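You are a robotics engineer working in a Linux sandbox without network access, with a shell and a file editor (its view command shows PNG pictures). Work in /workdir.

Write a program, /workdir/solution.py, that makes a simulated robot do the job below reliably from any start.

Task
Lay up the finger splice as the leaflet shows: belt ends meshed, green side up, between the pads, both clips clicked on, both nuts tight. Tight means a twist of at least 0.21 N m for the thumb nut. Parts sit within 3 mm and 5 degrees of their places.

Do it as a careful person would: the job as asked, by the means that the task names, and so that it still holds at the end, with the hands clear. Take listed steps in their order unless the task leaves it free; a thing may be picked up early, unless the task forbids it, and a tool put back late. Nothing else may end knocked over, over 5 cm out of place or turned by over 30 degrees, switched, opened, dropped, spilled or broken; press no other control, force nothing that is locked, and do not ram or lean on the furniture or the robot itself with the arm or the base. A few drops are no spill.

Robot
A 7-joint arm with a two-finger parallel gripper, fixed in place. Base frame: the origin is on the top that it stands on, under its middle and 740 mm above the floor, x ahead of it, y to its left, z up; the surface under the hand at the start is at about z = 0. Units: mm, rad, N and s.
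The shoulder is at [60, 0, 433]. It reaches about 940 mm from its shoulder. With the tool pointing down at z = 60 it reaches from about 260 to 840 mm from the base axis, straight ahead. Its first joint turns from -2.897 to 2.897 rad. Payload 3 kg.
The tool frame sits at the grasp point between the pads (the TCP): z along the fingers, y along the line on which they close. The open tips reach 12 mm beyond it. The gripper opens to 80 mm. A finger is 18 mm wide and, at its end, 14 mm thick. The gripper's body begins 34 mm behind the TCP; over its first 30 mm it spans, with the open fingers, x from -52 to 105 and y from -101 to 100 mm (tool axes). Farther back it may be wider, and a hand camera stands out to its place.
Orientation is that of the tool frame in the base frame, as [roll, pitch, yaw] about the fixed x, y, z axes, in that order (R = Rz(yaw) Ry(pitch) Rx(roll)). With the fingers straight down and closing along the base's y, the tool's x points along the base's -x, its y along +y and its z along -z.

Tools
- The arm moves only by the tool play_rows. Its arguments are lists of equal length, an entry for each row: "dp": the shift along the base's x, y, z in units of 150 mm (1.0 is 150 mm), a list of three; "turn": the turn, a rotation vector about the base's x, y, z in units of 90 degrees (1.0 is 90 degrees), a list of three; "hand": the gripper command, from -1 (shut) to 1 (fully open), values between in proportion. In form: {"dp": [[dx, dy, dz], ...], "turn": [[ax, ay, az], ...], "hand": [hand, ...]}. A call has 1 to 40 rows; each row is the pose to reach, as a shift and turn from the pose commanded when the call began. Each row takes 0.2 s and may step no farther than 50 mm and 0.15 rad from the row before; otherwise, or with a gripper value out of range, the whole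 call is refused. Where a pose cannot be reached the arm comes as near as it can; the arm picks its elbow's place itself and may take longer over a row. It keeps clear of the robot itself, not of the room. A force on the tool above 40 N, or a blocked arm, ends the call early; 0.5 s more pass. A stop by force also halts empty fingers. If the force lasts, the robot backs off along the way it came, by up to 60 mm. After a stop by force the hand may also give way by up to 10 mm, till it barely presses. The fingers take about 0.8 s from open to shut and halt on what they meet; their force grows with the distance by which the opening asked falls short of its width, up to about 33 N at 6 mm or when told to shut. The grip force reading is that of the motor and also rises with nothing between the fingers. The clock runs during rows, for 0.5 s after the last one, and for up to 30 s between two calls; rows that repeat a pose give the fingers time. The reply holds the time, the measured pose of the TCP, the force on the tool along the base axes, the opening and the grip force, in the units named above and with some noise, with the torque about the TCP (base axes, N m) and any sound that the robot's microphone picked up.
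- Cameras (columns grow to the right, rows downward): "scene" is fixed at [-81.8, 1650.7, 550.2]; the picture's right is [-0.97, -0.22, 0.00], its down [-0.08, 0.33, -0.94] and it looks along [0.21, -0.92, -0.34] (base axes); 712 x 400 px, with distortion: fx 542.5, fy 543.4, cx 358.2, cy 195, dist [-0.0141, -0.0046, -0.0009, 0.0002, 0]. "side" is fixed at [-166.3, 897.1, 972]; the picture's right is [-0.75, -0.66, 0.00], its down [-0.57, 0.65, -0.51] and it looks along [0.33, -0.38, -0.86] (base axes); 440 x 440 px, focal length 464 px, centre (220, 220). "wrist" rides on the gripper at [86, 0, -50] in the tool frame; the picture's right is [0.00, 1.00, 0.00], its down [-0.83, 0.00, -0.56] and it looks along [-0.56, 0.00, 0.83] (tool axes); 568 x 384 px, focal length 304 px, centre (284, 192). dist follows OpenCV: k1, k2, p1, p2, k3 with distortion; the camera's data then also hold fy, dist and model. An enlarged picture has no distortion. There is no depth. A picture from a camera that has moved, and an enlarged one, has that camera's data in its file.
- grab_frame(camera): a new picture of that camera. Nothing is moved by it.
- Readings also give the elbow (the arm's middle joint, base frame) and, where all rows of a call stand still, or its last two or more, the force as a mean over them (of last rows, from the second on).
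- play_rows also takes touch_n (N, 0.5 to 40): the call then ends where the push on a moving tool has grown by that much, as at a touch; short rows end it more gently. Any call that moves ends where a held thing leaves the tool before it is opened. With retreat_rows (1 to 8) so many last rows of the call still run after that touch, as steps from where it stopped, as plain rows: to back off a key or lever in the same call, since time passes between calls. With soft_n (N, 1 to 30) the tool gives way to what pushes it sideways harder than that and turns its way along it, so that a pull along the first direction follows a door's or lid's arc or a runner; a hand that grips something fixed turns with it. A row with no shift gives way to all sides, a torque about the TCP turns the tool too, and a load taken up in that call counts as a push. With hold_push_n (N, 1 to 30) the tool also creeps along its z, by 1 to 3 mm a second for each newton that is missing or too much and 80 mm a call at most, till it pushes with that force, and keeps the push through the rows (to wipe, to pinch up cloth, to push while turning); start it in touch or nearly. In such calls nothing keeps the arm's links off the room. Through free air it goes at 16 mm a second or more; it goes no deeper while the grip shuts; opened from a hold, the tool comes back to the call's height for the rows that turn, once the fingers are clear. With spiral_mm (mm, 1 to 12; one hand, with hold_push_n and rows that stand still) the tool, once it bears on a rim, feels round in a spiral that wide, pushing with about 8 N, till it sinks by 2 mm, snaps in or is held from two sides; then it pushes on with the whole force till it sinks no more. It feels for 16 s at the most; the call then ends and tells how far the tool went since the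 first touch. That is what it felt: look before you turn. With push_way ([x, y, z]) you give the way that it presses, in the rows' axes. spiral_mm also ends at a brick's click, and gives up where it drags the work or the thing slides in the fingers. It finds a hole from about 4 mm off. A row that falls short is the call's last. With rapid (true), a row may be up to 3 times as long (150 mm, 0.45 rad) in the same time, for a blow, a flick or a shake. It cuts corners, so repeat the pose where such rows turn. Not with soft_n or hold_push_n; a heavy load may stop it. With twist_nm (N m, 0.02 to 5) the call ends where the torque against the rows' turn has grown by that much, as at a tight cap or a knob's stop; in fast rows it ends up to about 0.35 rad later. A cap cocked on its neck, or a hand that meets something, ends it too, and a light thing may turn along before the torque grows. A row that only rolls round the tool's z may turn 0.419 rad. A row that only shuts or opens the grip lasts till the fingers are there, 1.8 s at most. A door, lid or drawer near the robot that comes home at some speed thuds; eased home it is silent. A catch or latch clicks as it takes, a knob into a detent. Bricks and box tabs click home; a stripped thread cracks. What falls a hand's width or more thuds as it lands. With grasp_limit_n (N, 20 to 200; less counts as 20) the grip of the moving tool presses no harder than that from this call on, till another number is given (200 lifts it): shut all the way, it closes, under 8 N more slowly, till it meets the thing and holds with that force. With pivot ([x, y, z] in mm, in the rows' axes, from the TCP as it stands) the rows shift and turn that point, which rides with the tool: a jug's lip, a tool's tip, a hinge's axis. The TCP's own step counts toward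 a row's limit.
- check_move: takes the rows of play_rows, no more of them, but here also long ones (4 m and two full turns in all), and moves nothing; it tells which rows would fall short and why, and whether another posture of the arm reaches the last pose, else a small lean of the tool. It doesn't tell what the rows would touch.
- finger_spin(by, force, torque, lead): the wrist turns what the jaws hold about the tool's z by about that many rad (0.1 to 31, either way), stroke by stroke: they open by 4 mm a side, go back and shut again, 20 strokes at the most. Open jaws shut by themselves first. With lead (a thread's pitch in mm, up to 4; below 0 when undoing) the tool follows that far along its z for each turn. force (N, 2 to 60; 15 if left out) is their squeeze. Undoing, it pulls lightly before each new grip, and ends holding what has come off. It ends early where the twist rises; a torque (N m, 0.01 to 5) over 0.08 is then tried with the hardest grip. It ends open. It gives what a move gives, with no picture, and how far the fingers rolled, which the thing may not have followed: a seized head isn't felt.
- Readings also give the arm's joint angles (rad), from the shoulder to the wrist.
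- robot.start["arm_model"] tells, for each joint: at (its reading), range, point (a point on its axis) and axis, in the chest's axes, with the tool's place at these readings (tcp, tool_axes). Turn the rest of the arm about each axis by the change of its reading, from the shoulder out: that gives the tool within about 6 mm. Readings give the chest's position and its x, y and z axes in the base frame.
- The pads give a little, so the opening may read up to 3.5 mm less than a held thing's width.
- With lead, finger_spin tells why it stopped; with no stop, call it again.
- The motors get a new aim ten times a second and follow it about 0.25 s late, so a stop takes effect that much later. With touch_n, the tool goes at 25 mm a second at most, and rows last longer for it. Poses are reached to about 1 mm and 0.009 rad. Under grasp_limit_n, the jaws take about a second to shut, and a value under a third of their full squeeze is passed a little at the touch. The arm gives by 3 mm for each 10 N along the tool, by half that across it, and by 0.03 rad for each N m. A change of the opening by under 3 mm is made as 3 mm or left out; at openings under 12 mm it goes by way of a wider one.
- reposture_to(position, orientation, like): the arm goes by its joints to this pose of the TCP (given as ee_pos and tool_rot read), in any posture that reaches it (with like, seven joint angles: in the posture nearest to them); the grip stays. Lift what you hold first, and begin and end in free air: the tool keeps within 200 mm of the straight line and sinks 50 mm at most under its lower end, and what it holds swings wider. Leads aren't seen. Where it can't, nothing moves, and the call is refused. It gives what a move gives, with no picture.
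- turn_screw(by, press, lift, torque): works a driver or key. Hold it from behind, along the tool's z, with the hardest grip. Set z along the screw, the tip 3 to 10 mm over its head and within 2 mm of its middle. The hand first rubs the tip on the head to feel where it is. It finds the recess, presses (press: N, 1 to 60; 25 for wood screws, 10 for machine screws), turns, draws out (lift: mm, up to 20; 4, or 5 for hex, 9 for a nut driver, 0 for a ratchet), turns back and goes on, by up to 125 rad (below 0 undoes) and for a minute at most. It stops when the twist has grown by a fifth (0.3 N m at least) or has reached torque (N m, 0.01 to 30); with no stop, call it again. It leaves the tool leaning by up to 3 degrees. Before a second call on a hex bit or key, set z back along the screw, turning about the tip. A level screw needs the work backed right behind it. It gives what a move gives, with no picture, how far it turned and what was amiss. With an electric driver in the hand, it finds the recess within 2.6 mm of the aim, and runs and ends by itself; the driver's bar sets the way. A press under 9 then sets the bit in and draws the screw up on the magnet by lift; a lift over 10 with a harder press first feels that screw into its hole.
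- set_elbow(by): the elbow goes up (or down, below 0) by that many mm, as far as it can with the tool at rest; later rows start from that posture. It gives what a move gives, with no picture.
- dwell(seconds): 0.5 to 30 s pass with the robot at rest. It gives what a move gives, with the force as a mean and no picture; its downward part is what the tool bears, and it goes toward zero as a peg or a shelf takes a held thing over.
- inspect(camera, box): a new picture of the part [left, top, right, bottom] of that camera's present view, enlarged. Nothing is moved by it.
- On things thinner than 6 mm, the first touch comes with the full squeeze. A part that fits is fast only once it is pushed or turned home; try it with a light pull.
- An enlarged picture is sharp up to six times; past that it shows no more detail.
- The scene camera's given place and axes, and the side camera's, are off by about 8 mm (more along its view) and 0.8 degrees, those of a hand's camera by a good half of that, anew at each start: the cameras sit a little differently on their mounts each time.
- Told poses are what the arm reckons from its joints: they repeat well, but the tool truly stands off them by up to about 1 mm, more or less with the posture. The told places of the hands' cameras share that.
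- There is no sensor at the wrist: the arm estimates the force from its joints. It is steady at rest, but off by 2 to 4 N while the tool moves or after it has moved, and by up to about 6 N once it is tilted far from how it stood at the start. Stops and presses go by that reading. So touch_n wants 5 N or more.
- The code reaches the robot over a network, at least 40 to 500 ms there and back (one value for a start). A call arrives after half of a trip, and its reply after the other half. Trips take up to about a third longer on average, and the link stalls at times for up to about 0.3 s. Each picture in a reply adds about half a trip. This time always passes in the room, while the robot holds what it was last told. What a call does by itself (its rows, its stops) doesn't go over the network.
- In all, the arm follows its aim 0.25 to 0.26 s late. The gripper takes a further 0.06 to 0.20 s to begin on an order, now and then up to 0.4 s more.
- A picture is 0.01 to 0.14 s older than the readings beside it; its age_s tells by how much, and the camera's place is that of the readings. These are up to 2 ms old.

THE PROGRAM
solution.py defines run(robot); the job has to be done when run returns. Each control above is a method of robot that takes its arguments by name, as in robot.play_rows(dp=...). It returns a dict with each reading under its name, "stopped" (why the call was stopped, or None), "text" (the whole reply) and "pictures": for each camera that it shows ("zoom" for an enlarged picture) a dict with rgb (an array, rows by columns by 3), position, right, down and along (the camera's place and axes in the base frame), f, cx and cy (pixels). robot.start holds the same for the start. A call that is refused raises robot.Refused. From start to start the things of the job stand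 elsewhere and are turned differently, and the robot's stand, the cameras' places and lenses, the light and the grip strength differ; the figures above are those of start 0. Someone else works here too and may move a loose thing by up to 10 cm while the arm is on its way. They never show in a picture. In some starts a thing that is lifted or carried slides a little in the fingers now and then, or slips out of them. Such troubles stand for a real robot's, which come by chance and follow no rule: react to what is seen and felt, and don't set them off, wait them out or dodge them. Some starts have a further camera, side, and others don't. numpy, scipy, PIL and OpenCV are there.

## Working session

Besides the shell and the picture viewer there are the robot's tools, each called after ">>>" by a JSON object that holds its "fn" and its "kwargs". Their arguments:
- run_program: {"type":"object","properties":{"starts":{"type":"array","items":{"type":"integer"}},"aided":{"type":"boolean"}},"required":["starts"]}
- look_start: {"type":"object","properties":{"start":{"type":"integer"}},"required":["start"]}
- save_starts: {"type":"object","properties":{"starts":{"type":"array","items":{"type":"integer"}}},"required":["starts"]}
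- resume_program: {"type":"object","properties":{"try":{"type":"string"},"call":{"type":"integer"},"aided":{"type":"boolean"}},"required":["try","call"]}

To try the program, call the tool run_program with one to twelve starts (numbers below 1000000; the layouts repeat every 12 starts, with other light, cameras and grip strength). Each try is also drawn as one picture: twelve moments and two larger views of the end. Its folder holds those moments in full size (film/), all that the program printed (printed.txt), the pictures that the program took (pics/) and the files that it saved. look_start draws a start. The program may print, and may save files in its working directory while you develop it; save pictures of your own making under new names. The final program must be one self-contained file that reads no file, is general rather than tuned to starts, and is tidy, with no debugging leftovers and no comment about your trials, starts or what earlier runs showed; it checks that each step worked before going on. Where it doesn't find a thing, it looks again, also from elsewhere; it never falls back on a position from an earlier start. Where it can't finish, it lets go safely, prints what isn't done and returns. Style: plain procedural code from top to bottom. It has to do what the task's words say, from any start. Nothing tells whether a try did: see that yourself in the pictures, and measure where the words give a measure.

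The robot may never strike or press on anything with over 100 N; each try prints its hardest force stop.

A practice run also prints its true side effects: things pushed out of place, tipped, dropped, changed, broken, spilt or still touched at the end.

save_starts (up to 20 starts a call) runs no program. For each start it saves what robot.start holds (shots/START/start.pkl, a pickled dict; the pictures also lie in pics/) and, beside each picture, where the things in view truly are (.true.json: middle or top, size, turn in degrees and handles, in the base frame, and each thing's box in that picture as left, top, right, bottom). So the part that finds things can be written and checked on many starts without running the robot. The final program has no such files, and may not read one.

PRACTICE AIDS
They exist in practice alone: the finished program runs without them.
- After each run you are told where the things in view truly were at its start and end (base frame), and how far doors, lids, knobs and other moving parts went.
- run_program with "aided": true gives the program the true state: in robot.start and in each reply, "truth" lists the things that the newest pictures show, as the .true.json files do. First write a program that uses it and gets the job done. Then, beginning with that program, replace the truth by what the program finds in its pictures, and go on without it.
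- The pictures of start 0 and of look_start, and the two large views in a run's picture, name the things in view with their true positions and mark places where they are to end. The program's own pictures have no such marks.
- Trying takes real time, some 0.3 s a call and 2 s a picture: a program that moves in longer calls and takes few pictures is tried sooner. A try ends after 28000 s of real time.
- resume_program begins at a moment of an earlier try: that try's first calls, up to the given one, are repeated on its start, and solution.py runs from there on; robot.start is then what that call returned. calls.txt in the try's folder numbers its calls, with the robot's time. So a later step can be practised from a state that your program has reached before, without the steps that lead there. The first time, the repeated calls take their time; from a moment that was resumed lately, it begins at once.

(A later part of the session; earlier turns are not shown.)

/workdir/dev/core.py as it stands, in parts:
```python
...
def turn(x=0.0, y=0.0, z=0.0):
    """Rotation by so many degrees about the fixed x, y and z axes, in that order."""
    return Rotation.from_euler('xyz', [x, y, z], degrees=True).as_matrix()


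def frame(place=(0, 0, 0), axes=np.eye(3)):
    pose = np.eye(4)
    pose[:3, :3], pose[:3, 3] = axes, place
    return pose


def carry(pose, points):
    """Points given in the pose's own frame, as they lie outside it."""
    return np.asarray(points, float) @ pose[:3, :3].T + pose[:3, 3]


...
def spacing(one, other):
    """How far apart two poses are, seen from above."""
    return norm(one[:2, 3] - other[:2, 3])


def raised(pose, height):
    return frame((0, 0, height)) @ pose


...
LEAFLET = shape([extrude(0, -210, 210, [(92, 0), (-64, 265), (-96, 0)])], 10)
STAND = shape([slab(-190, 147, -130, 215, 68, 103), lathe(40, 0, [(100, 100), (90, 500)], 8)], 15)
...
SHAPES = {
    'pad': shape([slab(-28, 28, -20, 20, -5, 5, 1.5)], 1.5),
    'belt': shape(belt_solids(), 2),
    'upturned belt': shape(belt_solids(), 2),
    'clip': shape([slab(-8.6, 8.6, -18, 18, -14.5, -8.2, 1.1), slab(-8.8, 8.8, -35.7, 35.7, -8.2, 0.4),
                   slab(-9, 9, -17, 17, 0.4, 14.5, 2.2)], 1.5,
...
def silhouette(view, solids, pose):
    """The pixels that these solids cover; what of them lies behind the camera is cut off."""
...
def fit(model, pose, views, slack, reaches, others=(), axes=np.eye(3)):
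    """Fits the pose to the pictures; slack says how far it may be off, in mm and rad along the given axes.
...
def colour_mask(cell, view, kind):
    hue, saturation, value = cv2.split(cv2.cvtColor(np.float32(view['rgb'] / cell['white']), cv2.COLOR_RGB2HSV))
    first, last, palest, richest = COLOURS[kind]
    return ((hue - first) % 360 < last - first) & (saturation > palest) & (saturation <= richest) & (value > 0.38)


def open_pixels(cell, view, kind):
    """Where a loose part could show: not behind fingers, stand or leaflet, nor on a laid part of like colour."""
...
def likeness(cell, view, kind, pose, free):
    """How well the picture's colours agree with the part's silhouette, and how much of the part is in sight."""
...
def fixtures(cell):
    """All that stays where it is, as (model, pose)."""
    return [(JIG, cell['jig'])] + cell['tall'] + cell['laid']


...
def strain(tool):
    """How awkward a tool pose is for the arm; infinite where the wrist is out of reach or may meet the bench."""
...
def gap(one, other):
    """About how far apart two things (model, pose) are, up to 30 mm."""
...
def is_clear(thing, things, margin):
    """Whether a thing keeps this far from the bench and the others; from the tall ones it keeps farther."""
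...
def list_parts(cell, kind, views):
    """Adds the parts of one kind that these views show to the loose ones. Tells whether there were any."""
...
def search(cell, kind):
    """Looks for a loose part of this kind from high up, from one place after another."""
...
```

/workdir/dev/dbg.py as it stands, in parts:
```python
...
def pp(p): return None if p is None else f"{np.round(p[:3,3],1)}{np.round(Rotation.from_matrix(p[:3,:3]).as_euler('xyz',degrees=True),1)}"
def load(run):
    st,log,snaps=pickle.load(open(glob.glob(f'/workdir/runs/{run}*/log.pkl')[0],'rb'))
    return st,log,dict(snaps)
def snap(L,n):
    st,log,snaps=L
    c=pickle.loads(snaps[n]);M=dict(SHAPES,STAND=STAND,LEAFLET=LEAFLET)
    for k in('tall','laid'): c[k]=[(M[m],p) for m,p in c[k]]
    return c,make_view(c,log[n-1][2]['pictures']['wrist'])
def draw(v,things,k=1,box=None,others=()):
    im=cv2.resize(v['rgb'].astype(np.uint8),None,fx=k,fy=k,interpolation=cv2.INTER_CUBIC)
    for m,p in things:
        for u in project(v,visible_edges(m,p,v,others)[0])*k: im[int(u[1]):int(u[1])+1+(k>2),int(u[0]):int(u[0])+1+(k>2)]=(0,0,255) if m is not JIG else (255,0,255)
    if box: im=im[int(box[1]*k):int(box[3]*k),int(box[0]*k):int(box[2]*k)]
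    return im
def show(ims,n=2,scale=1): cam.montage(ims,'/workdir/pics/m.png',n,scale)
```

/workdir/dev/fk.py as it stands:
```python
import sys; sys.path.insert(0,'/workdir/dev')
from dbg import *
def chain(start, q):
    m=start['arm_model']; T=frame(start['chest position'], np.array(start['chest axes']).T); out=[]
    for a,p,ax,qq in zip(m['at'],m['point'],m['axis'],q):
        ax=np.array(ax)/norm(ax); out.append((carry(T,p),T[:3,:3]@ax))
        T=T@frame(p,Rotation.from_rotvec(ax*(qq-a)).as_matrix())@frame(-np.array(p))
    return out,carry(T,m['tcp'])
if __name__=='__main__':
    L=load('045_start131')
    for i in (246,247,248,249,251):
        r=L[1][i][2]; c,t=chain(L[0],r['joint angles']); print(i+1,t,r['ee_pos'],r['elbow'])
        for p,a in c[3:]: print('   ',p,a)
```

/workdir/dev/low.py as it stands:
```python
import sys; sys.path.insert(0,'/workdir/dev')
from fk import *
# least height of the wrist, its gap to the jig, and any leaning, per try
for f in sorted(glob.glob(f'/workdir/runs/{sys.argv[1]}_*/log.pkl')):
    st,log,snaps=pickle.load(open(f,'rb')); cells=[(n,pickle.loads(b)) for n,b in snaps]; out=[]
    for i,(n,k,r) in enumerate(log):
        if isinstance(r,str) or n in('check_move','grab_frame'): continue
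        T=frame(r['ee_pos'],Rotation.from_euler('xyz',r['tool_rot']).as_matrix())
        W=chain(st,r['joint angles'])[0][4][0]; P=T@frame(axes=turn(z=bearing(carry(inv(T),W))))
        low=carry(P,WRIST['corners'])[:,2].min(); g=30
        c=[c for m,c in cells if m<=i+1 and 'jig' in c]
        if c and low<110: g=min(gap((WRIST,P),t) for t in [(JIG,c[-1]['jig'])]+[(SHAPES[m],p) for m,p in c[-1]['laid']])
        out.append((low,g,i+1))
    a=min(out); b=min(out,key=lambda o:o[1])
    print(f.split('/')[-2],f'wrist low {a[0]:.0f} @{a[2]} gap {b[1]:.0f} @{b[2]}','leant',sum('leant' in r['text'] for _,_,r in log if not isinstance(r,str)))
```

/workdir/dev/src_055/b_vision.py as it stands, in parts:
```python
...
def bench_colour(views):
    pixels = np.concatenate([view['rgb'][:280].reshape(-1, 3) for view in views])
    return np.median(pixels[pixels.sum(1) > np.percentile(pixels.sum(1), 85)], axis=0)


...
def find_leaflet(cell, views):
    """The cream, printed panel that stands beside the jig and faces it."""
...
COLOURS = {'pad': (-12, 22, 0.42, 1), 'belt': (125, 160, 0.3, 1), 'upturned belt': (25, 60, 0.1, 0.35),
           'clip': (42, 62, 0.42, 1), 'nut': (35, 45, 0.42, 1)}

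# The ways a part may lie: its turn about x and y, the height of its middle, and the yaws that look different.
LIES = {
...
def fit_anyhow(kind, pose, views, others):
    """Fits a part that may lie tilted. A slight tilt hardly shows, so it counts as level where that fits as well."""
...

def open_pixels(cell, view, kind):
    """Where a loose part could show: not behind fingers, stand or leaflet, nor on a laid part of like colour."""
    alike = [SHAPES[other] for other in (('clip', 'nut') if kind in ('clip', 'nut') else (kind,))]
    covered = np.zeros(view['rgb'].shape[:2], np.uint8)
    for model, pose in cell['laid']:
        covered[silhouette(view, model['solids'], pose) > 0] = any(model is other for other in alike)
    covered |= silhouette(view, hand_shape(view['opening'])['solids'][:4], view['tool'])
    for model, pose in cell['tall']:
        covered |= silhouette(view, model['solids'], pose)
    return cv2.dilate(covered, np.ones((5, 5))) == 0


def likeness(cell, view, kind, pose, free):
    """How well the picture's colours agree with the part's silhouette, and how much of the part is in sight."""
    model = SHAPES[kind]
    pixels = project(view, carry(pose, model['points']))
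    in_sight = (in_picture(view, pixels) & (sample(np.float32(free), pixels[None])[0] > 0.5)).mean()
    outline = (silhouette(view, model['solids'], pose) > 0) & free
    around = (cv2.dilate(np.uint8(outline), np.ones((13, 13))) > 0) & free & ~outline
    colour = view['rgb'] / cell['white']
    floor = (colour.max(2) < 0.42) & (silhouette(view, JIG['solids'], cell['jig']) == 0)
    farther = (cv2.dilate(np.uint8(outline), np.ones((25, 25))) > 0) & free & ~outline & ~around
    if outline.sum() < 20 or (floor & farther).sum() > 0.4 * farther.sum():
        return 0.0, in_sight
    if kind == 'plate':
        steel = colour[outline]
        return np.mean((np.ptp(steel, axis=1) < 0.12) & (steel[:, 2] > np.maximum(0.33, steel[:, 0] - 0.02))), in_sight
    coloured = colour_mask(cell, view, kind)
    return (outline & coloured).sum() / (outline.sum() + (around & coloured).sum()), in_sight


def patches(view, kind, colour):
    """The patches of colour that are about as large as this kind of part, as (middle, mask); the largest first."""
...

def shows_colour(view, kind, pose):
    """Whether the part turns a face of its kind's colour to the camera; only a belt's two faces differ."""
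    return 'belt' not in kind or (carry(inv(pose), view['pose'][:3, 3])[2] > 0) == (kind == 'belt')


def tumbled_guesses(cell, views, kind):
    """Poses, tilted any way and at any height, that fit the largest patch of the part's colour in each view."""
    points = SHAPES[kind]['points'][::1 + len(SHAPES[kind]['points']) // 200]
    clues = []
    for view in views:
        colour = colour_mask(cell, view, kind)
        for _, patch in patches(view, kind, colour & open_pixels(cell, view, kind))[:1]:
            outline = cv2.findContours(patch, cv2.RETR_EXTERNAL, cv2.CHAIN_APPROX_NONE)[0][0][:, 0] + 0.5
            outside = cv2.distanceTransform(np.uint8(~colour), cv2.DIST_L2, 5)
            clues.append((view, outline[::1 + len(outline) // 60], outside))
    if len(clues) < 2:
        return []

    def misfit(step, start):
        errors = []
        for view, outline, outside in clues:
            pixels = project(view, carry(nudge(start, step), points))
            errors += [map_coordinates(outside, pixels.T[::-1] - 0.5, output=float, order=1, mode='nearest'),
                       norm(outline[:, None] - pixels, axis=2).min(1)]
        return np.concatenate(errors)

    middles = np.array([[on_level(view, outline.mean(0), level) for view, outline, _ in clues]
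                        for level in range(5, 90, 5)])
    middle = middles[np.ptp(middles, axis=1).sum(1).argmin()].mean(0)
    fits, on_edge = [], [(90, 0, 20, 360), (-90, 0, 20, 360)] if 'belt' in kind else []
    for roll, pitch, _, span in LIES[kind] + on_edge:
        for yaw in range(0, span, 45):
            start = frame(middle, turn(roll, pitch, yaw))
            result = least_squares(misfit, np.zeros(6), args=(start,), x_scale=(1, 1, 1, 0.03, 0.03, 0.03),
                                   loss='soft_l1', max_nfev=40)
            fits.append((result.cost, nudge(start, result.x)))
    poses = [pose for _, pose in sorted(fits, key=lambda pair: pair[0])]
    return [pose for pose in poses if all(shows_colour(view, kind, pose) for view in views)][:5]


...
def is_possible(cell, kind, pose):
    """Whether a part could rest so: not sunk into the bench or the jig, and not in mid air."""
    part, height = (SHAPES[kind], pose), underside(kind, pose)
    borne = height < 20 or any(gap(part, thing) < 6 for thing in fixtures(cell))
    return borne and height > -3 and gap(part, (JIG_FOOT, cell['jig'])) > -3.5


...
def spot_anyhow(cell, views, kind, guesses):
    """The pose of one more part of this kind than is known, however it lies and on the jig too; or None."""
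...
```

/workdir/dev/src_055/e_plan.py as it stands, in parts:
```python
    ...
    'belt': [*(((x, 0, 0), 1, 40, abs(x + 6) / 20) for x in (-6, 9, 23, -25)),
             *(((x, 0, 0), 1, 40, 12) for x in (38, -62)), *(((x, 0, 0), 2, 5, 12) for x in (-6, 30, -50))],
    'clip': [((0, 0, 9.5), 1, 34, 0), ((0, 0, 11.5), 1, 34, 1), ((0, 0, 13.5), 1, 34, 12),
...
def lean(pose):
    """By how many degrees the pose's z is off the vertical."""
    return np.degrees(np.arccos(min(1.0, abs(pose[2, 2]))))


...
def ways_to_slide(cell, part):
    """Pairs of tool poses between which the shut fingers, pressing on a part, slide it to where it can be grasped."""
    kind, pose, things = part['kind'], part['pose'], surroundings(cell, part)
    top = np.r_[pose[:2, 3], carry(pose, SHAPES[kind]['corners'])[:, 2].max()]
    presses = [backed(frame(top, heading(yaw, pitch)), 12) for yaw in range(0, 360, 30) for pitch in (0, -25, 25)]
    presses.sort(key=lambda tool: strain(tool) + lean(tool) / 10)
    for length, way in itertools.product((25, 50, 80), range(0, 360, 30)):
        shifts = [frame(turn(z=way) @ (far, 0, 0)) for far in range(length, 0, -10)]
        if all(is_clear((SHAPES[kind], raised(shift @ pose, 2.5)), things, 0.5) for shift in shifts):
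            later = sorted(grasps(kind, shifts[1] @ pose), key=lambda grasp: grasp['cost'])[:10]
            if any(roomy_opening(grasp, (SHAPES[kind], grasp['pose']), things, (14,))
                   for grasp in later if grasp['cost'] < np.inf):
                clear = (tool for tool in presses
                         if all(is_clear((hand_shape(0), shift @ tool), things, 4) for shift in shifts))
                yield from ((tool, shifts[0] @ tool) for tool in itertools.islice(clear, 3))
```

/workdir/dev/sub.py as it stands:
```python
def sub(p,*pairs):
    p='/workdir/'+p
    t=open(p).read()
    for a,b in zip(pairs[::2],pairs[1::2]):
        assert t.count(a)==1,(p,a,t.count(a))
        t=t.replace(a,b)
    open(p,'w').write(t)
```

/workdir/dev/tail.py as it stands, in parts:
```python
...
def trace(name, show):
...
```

```bash
cd /workdir; sed -n '/STEP 2/,$p' runs/055_start157/trace.txt | grep -v "check_move\|tidy_arm" | cut -c1-200 | tail -8; echo; sed -n '/STEP 8/,$p' runs/055_start158/trace.txt | grep -v "check_move\|tidy_arm" | cut -c1-220 | head -16; grep -n "passed its limit" runs/055_start158/trace.txt | cut -c1-250; python3 dev/low.py 055
```

```text
[110 254s] STEP 2 belt
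[111 254s] choose_grasp belt polar [800.99  39.11  24.75  12.48 -15.5   38.71] w 40 open 62 cost 3.5 final True 
[113 260s] look_again True [686.8 529.2  16.2][  -0.    -0.2 -102.2] 
[116 267s] grip True opening 38.9 held [-20.7   0.1  16.1][179.9  20.   -0.1] 
[118 270s] check_hold True [-20.9   0.1  16.3][-179.9   19.9    0.1] sup 0.93 
[121 279s] FORCED DROP at [  5.4   8.2 109.2][ -4.9  -8.3 -26.8]
[165 398s] find_near belt near [500.5 244.5 120.4] -> None (6.9s)

[418 938s] STEP 8 nut
[418 938s] choose_grasp nut None (60.3s)
[418 938s] slide_free [544.  -17.6   8.6][180.    2.4  69.3] tool [514.5 121.8 147.5][ 179.7   -1.2 -135. ] 
[422 975s] find_near nut near [543.95 -17.6    8.63] -> [543.8 -17.2   8.2][180.    0.   93.7] in jig [ -77.2 -167.     8.1][180.    0.   48.7] off [228.37  71.83] 
[422 975s] choose_grasp nut None (62.1s)
[422 975s] slide_free [543.8 -17.2   8.2][180.    0.   93.7] tool [453.9 -23.7 216.5][179.9 -17.9 -92. ] 
[426 1010s] find_near nut near [543.76 -17.2    8.21] -> [543.6 -17.1   7.6][180.    0.  142.6] in jig [ -77.2 -166.8    7.6][180.    0.   97.6] off [228.18  72.4 ] 
[426 1010s] choose_grasp nut None (60.1s)
[426 1010s] slide_free [543.6 -17.1   7.6][180.    0.  142.6] tool [453.5 -23.7 216.6][179.9 -17.9 -92. ] 
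[430 1046s] find_near nut near [543.61 -17.06   7.64] -> [543.4 -17.2   8.3][180.    2.3  84.5] in jig [ -77.4 -166.8    8.2][180.    2.3  39.5] off [228.18  72.28] 
[430 1046s] choose_grasp nut None (60.0s)
[430 1046s] slide_free [543.4 -17.2   8.3][180.    2.3  84.5] tool [454.1 -22.8 216.9][-179.9  -18.1  -92.1] 
[434 1082s] find_near nut near [543.4  -17.24   8.31] -> [543.3 -17.4   8.1][180.    0.  103.3] in jig [ -77.6 -166.8    8. ][180.    0.   58.3] off [228.35  72.  ] 
[434 1082s] choose_grasp nut None (63.3s)
[434 1082s] slide_free [543.3 -17.4   8.1][180.    0.  103.3] tool [453.5 -23.6 216.7][-179.9  -18.2  -92.1] 
[438 1118s] find_near nut near [543.34 -17.37   8.05] -> [543.7 -17.4   8.6][180.    0.   80.5] in jig [ -77.3 -167.1    8.6][180.    0.   35.5] off [228.5   71.41] 
30:[89 210s]   ! play_rows stopped in row 3: the force on the tool passed its limit at 51 N (the readings are from after the stop); the commanded pose is now the measured one [0.7, 1.3, 1.2]
055_start156 wrist low 136 @194 gap 30 @1 leant 0
055_start157 wrist low 139 @115 gap 30 @1 leant 0
055_start158 wrist low 102 @51 gap 30 @1 leant 0
055_start159 wrist low 104 @215 gap 30 @1 leant 0
055_start160 wrist low 103 @310 gap 30 @1 leant 0
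055_start161 wrist low 75 @355 gap 30 @1 leant 0
055_start162 wrist low 91 @504 gap 30 @1 leant 0
055_start163 wrist low 53 @194 gap 20 @194 leant 0
055_start164 wrist low 91 @449 gap 30 @1 leant 0
055_start165 wrist low 111 @492 gap 30 @1 leant 0
055_start166 wrist low 78 @264 gap 30 @1 leant 0
055_start167 wrist low 74 @217 gap 30 @1 leant 0
```

```bash
cd /workdir; cat > /tmp/a.py <<'E'
import sys; sys.path.insert(0,'/workdir/dev')
from dbg import *
L=load('055_start161')
ims=[]
for n in (204,229,337,361,289,387):
    c,v=snap(L,n)
    part=[p for p in c['loose'] if p['kind']=='clip'][0]
    free=open_pixels(c,v,'clip')
    p,s=fit(SHAPES['clip'],part['pose'],[v],(20,20,.3,.004,.004,.3),(6,4,2,2),fixtures(c))
    sil=silhouette(v,SHAPES['clip']['solids'],p)>0
    hsv=cv2.cvtColor(np.float32(v['rgb']/c['white']),cv2.COLOR_RGB2HSV)[sil]
    print(n,pp(p),round(s,2),likeness(c,v,'clip',p,free),'white',c['white'],'rgb',np.median(v['rgb'][sil],0),np.percentile(hsv,[10,50,90],axis=0).T.ravel())
    im=draw(v,[(SHAPES['clip'],p)],1)
    m=colour_mask(c,v,'clip')
    ims+= [im[40:300,134:434], np.uint8(np.dstack([m,m,m|~free])*255)[40:300,134:434]]
show(ims,4,1)
E
python3 /tmp/a.py 2>&1 | grep -v -i "gimbal\|return None"
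```

```text
204 [363.3 299.5   9.3][  74.5   90.  -115.3] 0.96 (np.float64(0.27331256490135), np.float64(1.0)) white [255. 254. 239.] rgb [192. 143.  34.] [37.64 41.12 42.62  0.63  0.81  0.87  0.55  0.75  0.98]
229 [361.  299.3  14.2][   0.    -0.  -128.7] 0.92 (np.float64(0.39183592979688425), np.float64(1.0)) white [255. 254. 239.] rgb [201. 152.  35.] [38.02 41.39 42.87  0.64  0.82  0.86  0.56  0.79  0.89]
337 [816.7 342.8   9. ][-21.4  90.  -67.8] 0.92 (np.float64(0.5036518563603165), np.float64(1.0)) white [255. 254. 239.] rgb [233.  182.5  56. ] [37.54 42.08 46.85  0.53  0.76  0.86  0.59  0.91  1.  ]
361 [461.  401.    9.2][ 64.1  89.9 -42.9] 0.97 (np.float64(0.3804028535459505), np.float64(1.0)) white [255. 254. 239.] rgb [171. 127.  34.] [37.75 40.36 46.03  0.61  0.78  0.88  0.43  0.67  1.  ]
289 [362.6 300.3  35.3][ 89.9   0.  -42.5] 0.94 (np.float64(0.3037851827887415), np.float64(1.0)) white [255. 254. 239.] rgb [193. 145.  37.] [37.15 41.   42.63  0.57  0.83  0.94  0.55  0.76  0.91]
387 [361.8 300.2  14.6][   0.     0.  -137.1] 0.8 (np.float64(0.4170834936514044), np.float64(1.0)) white [255. 254. 239.] rgb [211. 160.  35.] [37.23 41.58 42.77  0.67  0.83  0.88  0.42  0.83  0.91]
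```

View /workdir/pics/m.png

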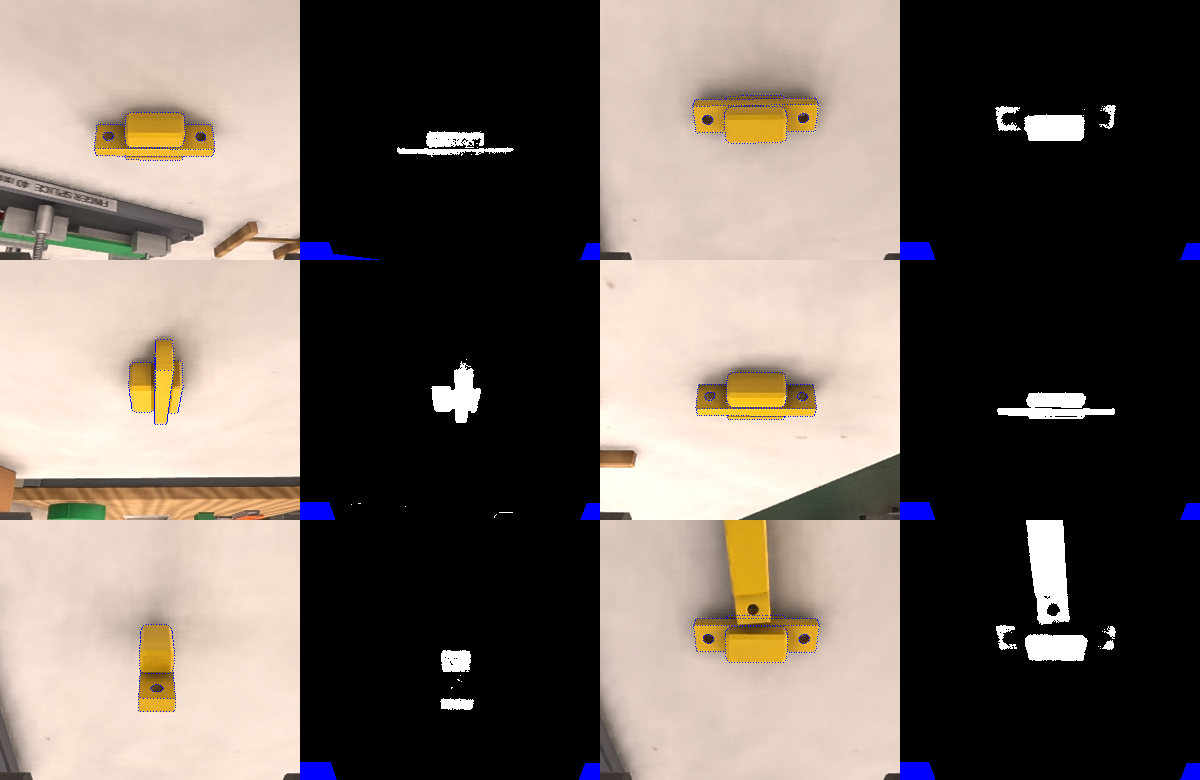

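```bash
cd /workdir; cat > /tmp/w.py <<'E'
import sys; sys.path.insert(0,'/workdir/dev')
from dbg import *
import re, os, warnings; warnings.filterwarnings('ignore')
from multiprocessing import Pool
def job(d):
    try:
        L=load(os.path.basename(d)+'/../'+os.path.basename(d)) if 0 else None
        st,log,snaps=pickle.load(open(d+'/log.pkl','rb')); L=(st,log,dict(snaps))
        pics=[r['pictures']['wrist']['rgb'] for n,k,r in log if n=='grab_frame'][:11]
        obs=[]
        tr=open(d+'/trace.txt').read()
        for m in re.finditer(r'^\[(\d+) \d+s\] look_again (True|False) \[(.*?)\]\[(.*?)\]',tr,re.M):
            n=int(m[1]); P=frame(list(map(float,m[3].split())),turn(*map(float,m[4].split())))
            if n not in L[2]: continue
            c,v=snap(L,n)
            part=min(c['loose'],key=lambda p:norm(p['pose'][:2,3]-P[:2,3])); k=part['kind']
            p,s=fit(SHAPES[k],P,[v],(2,2,.3,.004,.004,.03),(4,2,2),fixtures(c))
            if s<0.8 or (k=='belt' and p[2,2]<0.9): continue
            sil=cv2.erode(silhouette(v,SHAPES[k]['solids'],p),np.ones((3,3)))>0
            px=v['rgb'][sil&open_pixels(c,v,k)]
            if len(px)>200: obs.append((k,px[::1+len(px)//1500].astype(np.uint8)))
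        return d,pics,obs
    except Exception as e: return None
best={}
for d in sorted(glob.glob('runs/0[2-5]*_start*')):
    if os.path.exists(d+'/cell_0.pkl') and os.path.exists(d+'/log.pkl'):
        s=int(d.split('start')[1]); z=os.path.getsize(d+'/log.pkl')
        if z>best.get(s,(0,))[0]: best[s]=(z,d)
with Pool(4) as P: R=[r for r in P.map(job,[d for _,d in best.values()]) if r]
pickle.dump(R,open('dev/colours.pkl','wb')); print(len(R))
E
nproc; time python3 /tmp/w.py
cat > /tmp/w2.py <<'E'
import pickle, numpy as np, cv2
np.set_printoptions(precision=2,suppress=True,linewidth=200)
R=pickle.load(open('/workdir/dev/colours.pkl','rb'))
def old(pics):
    p=np.concatenate([x[:280].reshape(-1,3) for x in pics[:4]]).astype(float)
    return np.median(p[p.sum(1)>np.percentile(p.sum(1),85)],0)
def new(pics):
    p=np.concatenate([x[:280].reshape(-1,3) for x in pics[:4]]).astype(float)
    p=p[p.max(1)<245]
    return np.median(p[p.sum(1)>np.percentile(p.sum(1),85)],0)
rows=[]
for d,pics,obs in R:
    row=[d[5:],old(pics),new(pics)]
    for w in row[1:3]:
        for kind in('clip','nut'):
            px=[o for k,o in obs if k==kind]
            h=cv2.cvtColor(np.float32(np.concatenate(px)/w)[None],cv2.COLOR_RGB2HSV)[0] if px else None
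            row.append(np.percentile(h[(h[:,1]>.42)&(h[:,2]>.38),0],[10,50,90]) if px else np.full(3,np.nan))
    rows.append(row)
rows.sort(key=lambda r:np.nan_to_num(r[3][1],nan=46))
for r in rows[:7]+rows[-5:]: print(*r)
for i,n in zip(range(3,7),('old clip','old nut','new clip','new nut')):
    a=np.array([r[i] for r in rows]); print(n,np.nanmin(a,0),np.nanmedian(a,0),np.nanmax(a,0))
print('clipped',sum(r[1].max()>250 for r in rows),len(rows))
E
python3 /tmp/w2.py
```

```text
2
103
055_start161 [255. 254. 239.] [241. 220. 207.] [39.31 42.08 43.31] [nan nan nan] [44.18 46.88 47.99] [nan nan nan]
049_start137 [254. 250. 251.] [240. 233. 234.] [42.97 45.1  46.62] [37.29 39.94 41.3 ] [43.76 45.94 47.46] [38.23 40.71 42.08]
040_start118 [171. 171. 165.] [171. 171. 165.] [42.96 45.37 47.05] [38.36 40.51 42.03] [42.96 45.37 47.05] [38.36 40.51 42.03]
045_start126 [232. 224. 210.] [231. 222. 209.] [43.58 45.53 46.77] [38.87 40.96 41.81] [43.89 45.84 47.05] [39.19 41.23 42.2 ]
040_start117 [188. 179. 178.] [188. 179. 178.] [43.72 45.74 47.29] [38.21 40.23 41.48] [43.72 45.74 47.29] [38.21 40.23 41.48]
037_start105 [234. 233. 234.] [233. 231. 232.] [43.68 45.78 47.08] [38.25 40.08 40.69] [43.94 46.03 47.34] [38.53 40.32 40.95]
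037_start110 [255. 253. 241.] [235. 227. 214.] [43.77 45.81 47.22] [37.79 40.3  41.44] [45.35 47.36 48.79] [39.34 41.74 42.92]
049_start136 [216. 197. 184.] [216. 197. 184.] [45.2  47.13 48.19] [39.22 40.82 41.65] [45.2  47.13 48.19] [39.22 40.82 41.65]
040_start122 [204. 197. 176.] [204. 197. 176.] [45.21 47.24 48.19] [39.51 40.99 41.92] [45.21 47.24 48.19] [39.51 40.99 41.92]
026_start29 [203. 199. 193.] [203. 199. 193.] [45.31 47.27 48.56] [39.38 41.28 42.78] [45.31 47.27 48.56] [39.38 41.28 42.78]
026_start31 [234. 222. 209.] [234. 222. 209.] [44.7  47.45 48.35] [38.32 40.8  41.88] [44.7  47.45 48.35] [38.32 40.8  41.88]
021_start14 [236. 234. 232.] [233. 232. 230.] [45.62 47.52 48.32] [39.94 41.27 42.11] [45.36 47.27 48.09] [39.68 41.03 41.87]
old clip [39.31 42.08 43.31] [44.51 46.52 47.79] [45.63 47.52 51.56]
old nut [37.29 39.94 40.69] [39.   40.92 42.01] [40.08 42.26 42.78]
new clip [42.96 45.37 47.05] [44.53 46.54 47.77] [45.82 47.45 51.63]
new nut [38.09 40.05 40.69] [39.   40.92 42.01] [40.17 42.36 42.92]
clipped 10 103
real	0m25.638s
user	0m43.058s
sys	0m4.072s
```

```bash
cd /workdir; cat > /tmp/e.py <<'E'
import sys; sys.path.insert(0,'dev')
from sub import sub
sub('src/b_vision.py',
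"""    pixels = np.concatenate([view['rgb'][:280].reshape(-1, 3) for view in views])
    return np.median(pixels[pixels.sum(1) > np.percentile(pixels.sum(1), 85)], axis=0)
""",
"""    \"\"\"The white of the bench, with the tint of those of its pixels that are not overexposed.\"\"\"
    pixels = np.concatenate([view['rgb'][:280].reshape(-1, 3) for view in views])
    peaks = pixels.max(1)
    level = np.percentile(peaks, 92)
    tint = np.median(pixels[(peaks > 0.85 * min(level, 245)) & (peaks <= min(level, 245))], axis=0)
    return tint * level / tint.max()
""")
E
python3 /tmp/e.py; dev/mk.sh tail.py; cat > /tmp/w2.py <<'E'
import sys; sys.path.insert(0,'/workdir/dev')
from dbg import *
R=pickle.load(open('/workdir/dev/colours.pkl','rb'))
def old(pics):
    p=np.concatenate([x[:280].reshape(-1,3) for x in pics[:4]]).astype(float)
    return np.median(p[p.sum(1)>np.percentile(p.sum(1),85)],0)
S={}
for d,pics,obs in R:
    ws=dict(old=old(pics),new=bench_colour([dict(rgb=x.astype(np.float32)) for x in pics[:4]]))
    if ws['old'].max()>250: print(d[5:],ws['old'],ws['new'], 'clipped share', np.mean([ (x[:280].max(2)>245).mean() for x in pics[:4]]).round(2))
    for name,w in ws.items():
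        for k,px in obs:
            if k=='plate':
                s=px/w; a=np.mean((np.ptp(s,axis=1)<.12)&(s[:,2]>np.maximum(.33,s[:,0]-.02)))
            else: a=colour_mask(dict(white=w),dict(rgb=px[None].astype(np.float32)),k).mean()
            S.setdefault((k,name),[]).append((round(float(a),2),d[5:]))
for key in sorted(S): print(key,len(S[key]),sorted(S[key])[:5])
E
python3 /tmp/w2.py
```

```text
037_start101 [234. 242. 253.] [233.62 241.16 253.  ] clipped share 0.23
037_start109 [245. 252. 246.] [244.39 251.   243.29] clipped share 0.12
037_start110 [255. 253. 241.] [255.   244.8  232.33] clipped share 0.25
040_start116 [240. 248. 254.] [240.97 248.57 254.  ] clipped share 0.24
040_start120 [255. 255. 252.] [255.   250.57 235.04] clipped share 0.31
045_start133 [249. 253. 254.] [248.53 252.91 254.  ] clipped share 0.16
045_start134 [253. 253. 254.] [252.91 252.91 254.  ] clipped share 0.18
049_start137 [254. 250. 251.] [254.   245.32 245.32] clipped share 0.22
049_start145 [252. 246. 242.] [252.   245.45 242.18] clipped share 0.18
055_start161 [255. 254. 239.] [255.   232.21 218.11] clipped share 0.28
('belt', 'new') 295 [(0.88, '021_start19'), (0.93, '055_start167'), (0.95, '021_start18'), (0.95, '037_start109'), (0.95, '040_start119')]
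('belt', 'old') 295 [(0.88, '021_start19'), (0.93, '055_start167'), (0.95, '021_start18'), (0.95, '037_start109'), (0.95, '040_start119')]
('clip', 'new') 685 [(0.81, '055_start164'), (0.81, '055_start166'), (0.82, '026_start34'), (0.82, '045_start124'), (0.82, '050_start150')]
('clip', 'old') 685 [(0.15, '055_start161'), (0.3, '055_start161'), (0.33, '055_start161'), (0.35, '055_start161'), (0.37, '055_start161')]
('nut', 'new') 464 [(0.73, '050_start148'), (0.73, '055_start156'), (0.74, '037_start102'), (0.75, '050_start153'), (0.76, '050_start153')]
('nut', 'old') 464 [(0.73, '050_start148'), (0.73, '055_start156'), (0.74, '037_start102'), (0.75, '050_start150'), (0.75, '050_start153')]
('pad', 'new') 414 [(0.36, '037_start7'), (0.69, '028_start10'), (0.74, '055_start167'), (0.77, '055_start158'), (0.78, '050_start152')]
('pad', 'old') 414 [(0.36, '037_start7'), (0.69, '028_start10'), (0.74, '055_start167'), (0.77, '055_start158'), (0.78, '050_start152')]
('plate', 'new') 106 [(0.35, '028_start10'), (0.61, '027_start3'), (0.94, '028_start11'), (0.95, '055_start166'), (0.97, '021_start15')]
('plate', 'old') 106 [(0.37, '028_start10'), (0.86, '027_start3'), (0.94, '028_start11'), (0.94, '055_start166'), (0.97, '021_start15')]
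```

```bash
cd /workdir; cat > /tmp/w3.py <<'E'
import sys; sys.path.insert(0,'/workdir/dev')
from dbg import *
R=pickle.load(open('/workdir/dev/colours.pkl','rb'))
def old(pics):
    p=np.concatenate([x[:280].reshape(-1,3) for x in pics[:4]]).astype(float)
    return np.median(p[p.sum(1)>np.percentile(p.sum(1),85)],0)
A=[];D=[]
for d,pics,obs in R:
    o,w=old(pics),bench_colour([dict(rgb=x.astype(np.float32)) for x in pics[:4]])
    D.append((np.abs(w/w[1]-o/o[1]).max().round(3),d[5:]))
    for k,px in obs:
        s=px/w
        if k=='plate':
            A.append(np.r_[np.median(s,0),np.median(s[:,2]-s[:,0]),np.median(np.ptp(s,axis=1))])
            if d[5:] in('027_start3','028_start10'): print(d,o,w,np.percentile(s,[10,50,90],axis=0).ravel(),np.percentile(s[:,2]-s[:,0],[10,50,90]))
        if k=='pad' and d[5:] in ('037_start7','028_start10'):
            print(d,np.percentile(cv2.cvtColor(np.float32(s)[None],cv2.COLOR_RGB2HSV)[0],[10,50,90],axis=0).T.ravel())
np.set_printoptions(precision=3)
print(np.percentile(A,[0,2,10,50,90,98,100],axis=0)); print(sorted(D)[-6:])
E
python3 /tmp/w3.py
```

```text
runs/027_start3 [206. 199. 192.] [205.   200.54 194.97] [0.5  0.5  0.52 0.57 0.58 0.6  0.65 0.65 0.69] [0.01 0.03 0.04]
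runs/027_start3 [206. 199. 192.] [205.   200.54 194.97] [0.5  0.5  0.52 0.57 0.57 0.6  0.67 0.68 0.71] [0.02 0.03 0.04]
runs/027_start3 [206. 199. 192.] [205.   200.54 194.97] [0.53 0.53 0.54 0.62 0.62 0.65 0.68 0.69 0.72] [0.02 0.03 0.04]
runs/027_start3 [206. 199. 192.] [205.   200.54 194.97] [0.47 0.47 0.46 0.56 0.55 0.54 0.64 0.63 0.63] [-0.03 -0.01  0.02]
runs/028_start10 [8.51 9.16 9.81 0.7  0.72 0.74 0.5  0.7  0.71]
runs/028_start10 [ 8.49  9.39 32.75  0.04  0.72  0.74  0.46  0.82  0.96]
runs/028_start10 [ 8.99  9.6  10.16  0.73  0.74  0.75  0.7   0.72  0.74]
runs/028_start10 [ 8.74  9.37 10.03  0.72  0.74  0.75  0.65  0.7   0.72]
runs/028_start10 [8.65 9.27 9.88 0.69 0.71 0.73 0.67 0.8  0.82]
runs/028_start10 [8.74 9.3  9.94 0.7  0.72 0.73 0.67 0.78 0.8 ]
runs/028_start10 [ 8.81  9.48 10.09  0.72  0.74  0.75  0.68  0.69  0.71]
runs/028_start10 [203. 193. 177.] [203.   193.38 177.36] [0.52 0.52 0.53 0.65 0.65 0.67 0.71 0.73 0.77] [0.01 0.03 0.06]
runs/028_start10 [203. 193. 177.] [203.   193.38 177.36] [0.53 0.52 0.51 0.64 0.62 0.61 0.74 0.72 0.71] [-0.04 -0.03 -0.  ]
runs/037_start7 [8.8  9.32 9.77 0.7  0.72 0.73 0.69 0.79 0.8 ]
runs/037_start7 [8.56 9.06 9.48 0.68 0.7  0.72 0.74 0.8  0.83]
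runs/037_start7 [8.65 9.14 9.57 0.68 0.7  0.72 0.68 0.84 0.87]
runs/037_start7 [8.48 9.07 9.59 0.68 0.7  0.72 0.68 0.78 0.8 ]
runs/037_start7 [  8.59 195.05 227.52   0.02   0.04   0.71   0.33   0.71   0.82]
runs/037_start7 [8.73 9.46 9.91 0.7  0.74 0.75 0.44 0.67 0.7 ]
runs/037_start7 [8.81 9.4  9.93 0.7  0.73 0.74 0.45 0.73 0.75]
runs/037_start7 [8.79 9.3  9.69 0.69 0.7  0.71 0.65 0.81 0.83]
[[ 0.498  0.502  0.518 -0.027  0.018]
 [ 0.553  0.554  0.563  0.019  0.02 ]
 [ 0.595  0.6    0.615  0.025  0.026]
 [ 0.71   0.712  0.741  0.033  0.034]
 [ 0.815  0.822  0.853  0.042  0.042]
 [ 0.865  0.867  0.897  0.047  0.047]
 [ 0.897  0.905  0.931  0.054  0.054]]
[(np.float64(0.013), '040_start114'), (np.float64(0.017), '045_start126'), (np.float64(0.019), '049_start137'), (np.float64(0.034), '037_start110'), (np.float64(0.05), '040_start120'), (np.float64(0.094), '055_start161')]
```

```bash
cd /workdir; sed -i 's/np.maximum(0.33, steel\[:, 0\] - 0.02)/np.maximum(0.33, steel[:, 0] - 0.05)/' src/b_vision.py; dev/mk.sh tail.py; cat > dev/resurvey.py <<'E'
import sys; sys.path.insert(0,'/workdir/dev')
from dbg import *
import os, re, warnings; warnings.filterwarnings('ignore')
from multiprocessing import Pool
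def job(d):
    st,log,snaps=pickle.load(open(d+'/log.pkl','rb')); L=(st,log,dict(snaps))
    c=pickle.load(open(d+'/cell_0.pkl','rb')); M=dict(SHAPES,STAND=STAND,LEAFLET=LEAFLET)
    c['tall']=[(M[m],p) for m,p in c['tall']]
    end=int(re.search(r'^\[(\d+) \d+s\] survey',open(d+'/trace.txt').read(),re.M)[1])
    V=[snap(L,n)[1] for n in sorted(L[2]) if n<=end]
    c['white']=bench_colour(V[:4])
    for v in V: v['pose']=v['tool']@c['mount']
    V=[v for v in V if norm(v['pose'][:3,3]-c['jig'][:3,3])>290]
    was,c['loose']=c['loose'],[]
    for k in dict.fromkeys(c['wanted']): list_parts(c,k,V)
    lf=find_leaflet(c,V); old=[p for m,p in c['tall'] if m is LEAFLET]
    miss=lambda A,B:[(p['kind'],p['pose'][:3,3].round()) for p in A if not any(q['kind']==p['kind'] and spacing(p['pose'],q['pose'])<12 for q in B)]
    return d[5:],len(c['loose']),miss(was,c['loose']),miss(c['loose'],was), None if lf is None or not old else round(spacing(lf,old[0]))
ds=[d for d in sorted(glob.glob('runs/0[345]*_start*')) if d[5:8] in sys.argv[1:] and os.path.exists(d+'/cell_0.pkl')]
with Pool(2) as P:
    R=P.map(job,ds)
for r in R:
    if r[1]!=9 or r[2] or r[3] or r[4] is None or r[4]>6: print(r)
print(len(R))
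E
time OMP_NUM_THREADS=1 python3 dev/resurvey.py 037 040 045 049 050 055
```

```text
('037_start108', 9, [('belt', array([176., 764.,  17.]))], [('belt', array([176., 776.,   3.]))], 2)
('037_start109', 9, [], [], 8)
('037_start7', 9, [], [], 35)
('040_start113', 9, [], [], 14)
('045_start129', 9, [], [], 9)
('045_start131', 9, [], [], 10)
('050_start149', 9, [], [], 26)
('055_start161', 9, [('clip', array([795., 180.,  15.]))], [('clip', array([774., 191.,   9.])), ('clip', array([814., 343.,   9.])), ('plate', array([539., -25.,   6.])), ('nut', array([ 241., -138.,    9.]))], 4)
('055_start165', 9, [], [], None)
68
real	6m35.394s
user	12m15.111s
sys	0m4.596s
```

```bash
cd /workdir; cat > /tmp/a.py <<'E'
import sys; sys.path.insert(0,'/workdir/dev')
from dbg import *
L=load('055_start157')
ns=[n for n in sorted(L[2]) if 121<n<=165]
print(ns)
ims=[draw(snap(L,n)[1],[],1,(84,40,484,340)) for n in (ns[0],ns[1],ns[4],ns[5])]
L=load('055_start158')
ims+=[draw(snap(L,n)[1],[],1,(84,40,484,340)) for n in (420,422)]
show(ims,3,1)
E
python3 /tmp/a.py; grep -n "" runs/055_start158/trace.txt | sed -n '24,33p' | cut -c1-200; grep -A4 "STEP 7" runs/055_start158/trace.txt | cut -c1-200;  grep "find_near nut" runs/055_start158/trace.txt | head -2 | cut -c1-200
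```

```text
[129, 131, 133, 135, 137, 139, 142, 144, 146, 148, 150, 152, 154, 156, 159, 161, 163, 165]
24:[73 164s] check_hold True [6.5 0.1 5.8][-179.9   -0.1    0.1] sup 0.91 
25:[75 167s] FORCED DROP at [116.3  13.2  80.9][   0.2    0.2 -176.9]
26:[82 178s] find_near belt near [557.6 251.8  86.6] -> [529.7 258.   34.2][  59.5    0.1 -119.8] in jig [107.5  37.7  34. ][  59.6    0.1 -164.8] off [81.62 24.12] (7.0s)
27:[83 178s] choose_grasp belt polar [589.74  31.92  24.07   0.     0.    43.25] w 40 open 80 cost 16.0 final False (8.4s)
28:[85 197s] look_again True [529.9 258.1  34.2][  59.5    0.2 -119.9] 
29:[88 209s] grip True opening 30.2 held [67.8 17.3  5.9][179.9   1.   15.7] 
30:[89 210s]   ! play_rows stopped in row 3: the force on the tool passed its limit at 51 N (the readings are from after the stop); the commanded pose is now the measured one [0.7, 1.3, 1.2]
31:[93 220s]   ! play_rows stopped in row 8: TOUCH [-0.2, 0.3, 2.2]
32:[95 225s] set_down [363.9 302.6   6.9][  0.    0.  -89.9] 
33:[96 225s] choose_grasp belt polar [433.14  45.44  13.2    0.     0.    44.61] w 40 open 62 cost 0.0 final True 
[368 784s] STEP 7 nut
[369 784s] choose_grasp nut polar [291.95 -27.89  16.5   -0.     0.    87.37] w 29.5 open 52 cost 0.9 final True 
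[371 812s] look_again True [ 319.7 -136.1    9. ][-0.   0.  -0.5] 
[374 818s] grip True opening 29.1 held [ 0.2 -0.1  7. ][ 179.9   -0.1 -120. ] 
[376 821s] check_hold True [-0.4 -0.   7. ][ 179.9   -0.1 -120. ] sup 0.77 
[385 836s] find_near nut near [503.8  93.8 119.8] -> [543.6 -17.7   8.5][180.    3.6 -57.1] in jig [ -77.7 -167.2    8.4][-180.     3.5 -102.1] off [142.34  72.38] 
[389 873s] find_near nut near [543.55 -17.71   8.49] -> [544.  -17.6   8.6][180.    2.4  69.3] in jig [ -77.3 -167.4    8.6][180.    2.4  24.3] off [142.13  71.91] 
```

View /workdir/pics/m.png

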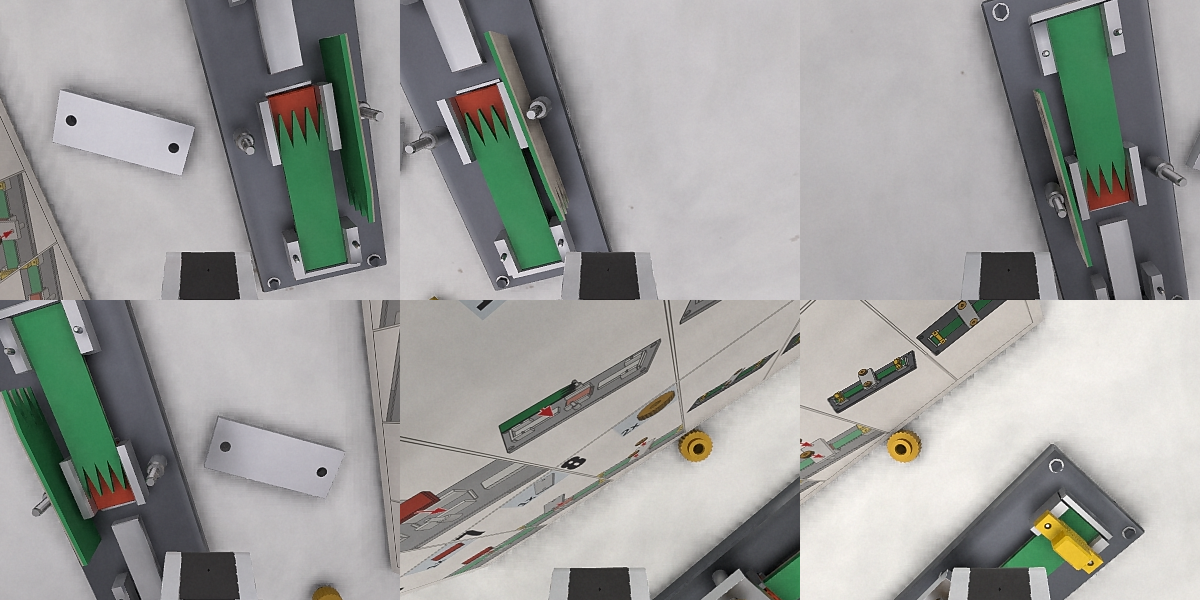

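```bash
cd /workdir; cp -r src dev/src_056; cat > /tmp/e.py <<'E'
import sys; sys.path.insert(0,'dev')
from sub import sub
sub('src/b_vision.py',
"""def shows_colour(view, kind, pose):
    \"\"\"Whether the part turns a face of its kind's colour to the camera; only a belt's two faces differ.\"\"\"
    return 'belt' not in kind or (carry(inv(pose), view['pose'][:3, 3])[2] > 0) == (kind == 'belt')


""","",
"""def open_pixels(""",
"""def face_shown(view, kind, pose):
    \"\"\"The kind in whose colour a part shows to the camera; only a belt's two faces differ.\"\"\"
    if kind not in BELT_FACES:
        return kind
    return 'belt' if carry(inv(pose), view['pose'][:3, 3])[2] > 0 else 'upturned belt'


def open_pixels(""",
"""           'clip': (42, 62, 0.42, 1), 'nut': (35, 45, 0.42, 1)}
""","""           'clip': (42, 62, 0.42, 1), 'nut': (35, 45, 0.42, 1)}
BELT_FACES = {'belt': ('belt', 'upturned belt'), 'upturned belt': ('upturned belt', 'belt')}
""",
"""    coloured = colour_mask(cell, view, kind)
""","""    coloured = colour_mask(cell, view, face_shown(view, kind, pose))
""",
"""    clues = []
    for view in views:
        colour = colour_mask(cell, view, kind)
        for _, patch in patches(view, kind, colour & open_pixels(cell, view, kind))[:1]:
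            outline = cv2.findContours(patch, cv2.RETR_EXTERNAL, cv2.CHAIN_APPROX_NONE)[0][0][:, 0] + 0.5
            outside = cv2.distanceTransform(np.uint8(~colour), cv2.DIST_L2, 5)
            clues.append((view, outline[::1 + len(outline) // 60], outside))
""","""    clues, faces = [], []
    for view in views:
        colours = {face: colour_mask(cell, view, face) for face in BELT_FACES.get(kind, [kind])}
        free = open_pixels(cell, view, kind)
        for face, (_, patch) in [(face, one) for face in colours for one in patches(view, kind, colours[face] & free)][:1]:
            outline = cv2.findContours(patch, cv2.RETR_EXTERNAL, cv2.CHAIN_APPROX_NONE)[0][0][:, 0] + 0.5
            outside = cv2.distanceTransform(np.uint8(~colours[face]), cv2.DIST_L2, 5)
            clues.append((view, outline[::1 + len(outline) // 60], outside))
            faces.append(face)
""",
"""if all(shows_colour(view, kind, pose) for view in views)][:5]""",
"""if [face_shown(view, kind, pose) for view in views] == faces][:5]""",
"[(90, 0, 20, 360), (-90, 0, 20, 360)] if 'belt' in kind else []","[(90, 0, 20, 360), (-90, 0, 20, 360)] if kind in BELT_FACES else []")
sub('src/e_plan.py',
""", *(((x, 0, 0), 2, 5, 12) for x in (-6, 30, -50))],""",
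""",
             *(((x, y, 0), 2, 5, 12) for x in (-6, 30, -50) for y in (0, -12, 12))],""",
"""        if all(is_clear((SHAPES[kind], raised(shift @ pose, 2.5)), things, 0.5) for shift in shifts):
""",
"""        if all(gap((SHAPES[kind], raised(shift @ pose, 2.5)), thing) >= least
               for thing, least in zip(things, gaps) for shift in shifts):
""",
"""    presses.sort(key=lambda tool: strain(tool) + lean(tool) / 10)
""","""    presses.sort(key=lambda tool: strain(tool) + lean(tool) / 10)
    gaps = [min(0.5, gap((SHAPES[kind], raised(pose, 2.5)), thing)) for thing in things]
""")
E
python3 /tmp/e.py; dev/mk.sh tail.py; cat > /tmp/a.py <<'E'
import sys; sys.path.insert(0,'/workdir/dev')
from dbg import *
L=load('055_start157')
ns=[n for n in sorted(L[2]) if 121<n<=165]
for a,b in zip(ns[::2],ns[1::2]):
    c,v=snap(L,a); _,w=snap(L,b)
    t=time.time()
    for k in ('belt','upturned belt'):
        p=spot_anyhow(c,[v,w],k,[])
        print(a,b,k,p is not None and pp(inv(c['jig'])@p), f'{time.time()-t:.1f}')
        if p is not None: break
        scene = dict(c, laid=c['laid'] + [(SHAPES[part['kind']], part['pose']) for part in c['loose']])
        for g in tumbled_guesses(scene,[v,w],k)[:1]:
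            q,s=fit_anyhow(k,g,[v,w],fixtures(scene))
            print('      ',pp(inv(c['jig'])@q),round(s,2),np.mean([likeness(scene,u,k,q,open_pixels(scene,u,k)) for u in (v,w)],0), is_possible(c,k,q))
L=load('055_start158'); c,v=snap(L,422)
part=dict(kind='nut',pose=frame((543.8,-17.2,9),turn(180)))
print([round(gap((SHAPES['nut'],part['pose']),t),1) for t in c['tall']])
t=time.time()
for a,b in itertools.islice(ways_to_slide(c,part),3): print(pp(a),pp(b),time.time()-t)
E
python3 /tmp/a.py 2>&1 | grep -v -i "gimbal\|return None"
```

```text
129 131 belt False 0.1
129 131 upturned belt [66.1 -0.7 28.5][  0.    0.  179.9] 4.7
133 135 belt False 0.0
133 135 upturned belt [67.7  0.2 28.4][ -4.3   1.5 179.5] 4.9
137 139 belt False 0.0
137 139 upturned belt [66.5 -0.5 28.5][  0.   -0.  179.7] 4.3
142 144 belt False 0.0
142 144 upturned belt [66.6 -1.5 25.9][  0.    0.  179.7] 4.7
146 148 belt False 0.0
146 148 upturned belt [66.2 -0.5 28.5][  0.    0.  179.7] 4.5
150 152 belt False 0.0
150 152 upturned belt False 4.3
       [73.5 12.2  9. ][ -54.4  -11.3 -172.8] 0.61 [0.72 1.  ] False
154 156 belt False 0.0
154 156 upturned belt [66.4 -0.1 28.6][  0.   -0.  179.8] 4.5
159 161 belt False 0.0
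159 161 upturned belt False 4.6
       [39.4 12.1 13.4][58.7 16.9 -7.7] 0.58 [0.37 1.  ] False
163 165 belt False 0.0
163 165 upturned belt [66.4 -0.5 28.5][  0.    0.  179.8] 4.6
[30.0, np.float64(0.4)]
[541.3 -12.8  28.9][180. -25. -60.] [528.8   8.8  28.9][180. -25. -60.] 0.7159457206726074
[543.8 -17.2  30. ][180.   0. 120.] [518.8  26.1  30. ][180.   0. 120.] 1.8341262340545654
[543.8 -17.2  30. ][180.   0. 120.] [500.5   7.8  30. ][180.   0. 120.] 2.146998167037964
```

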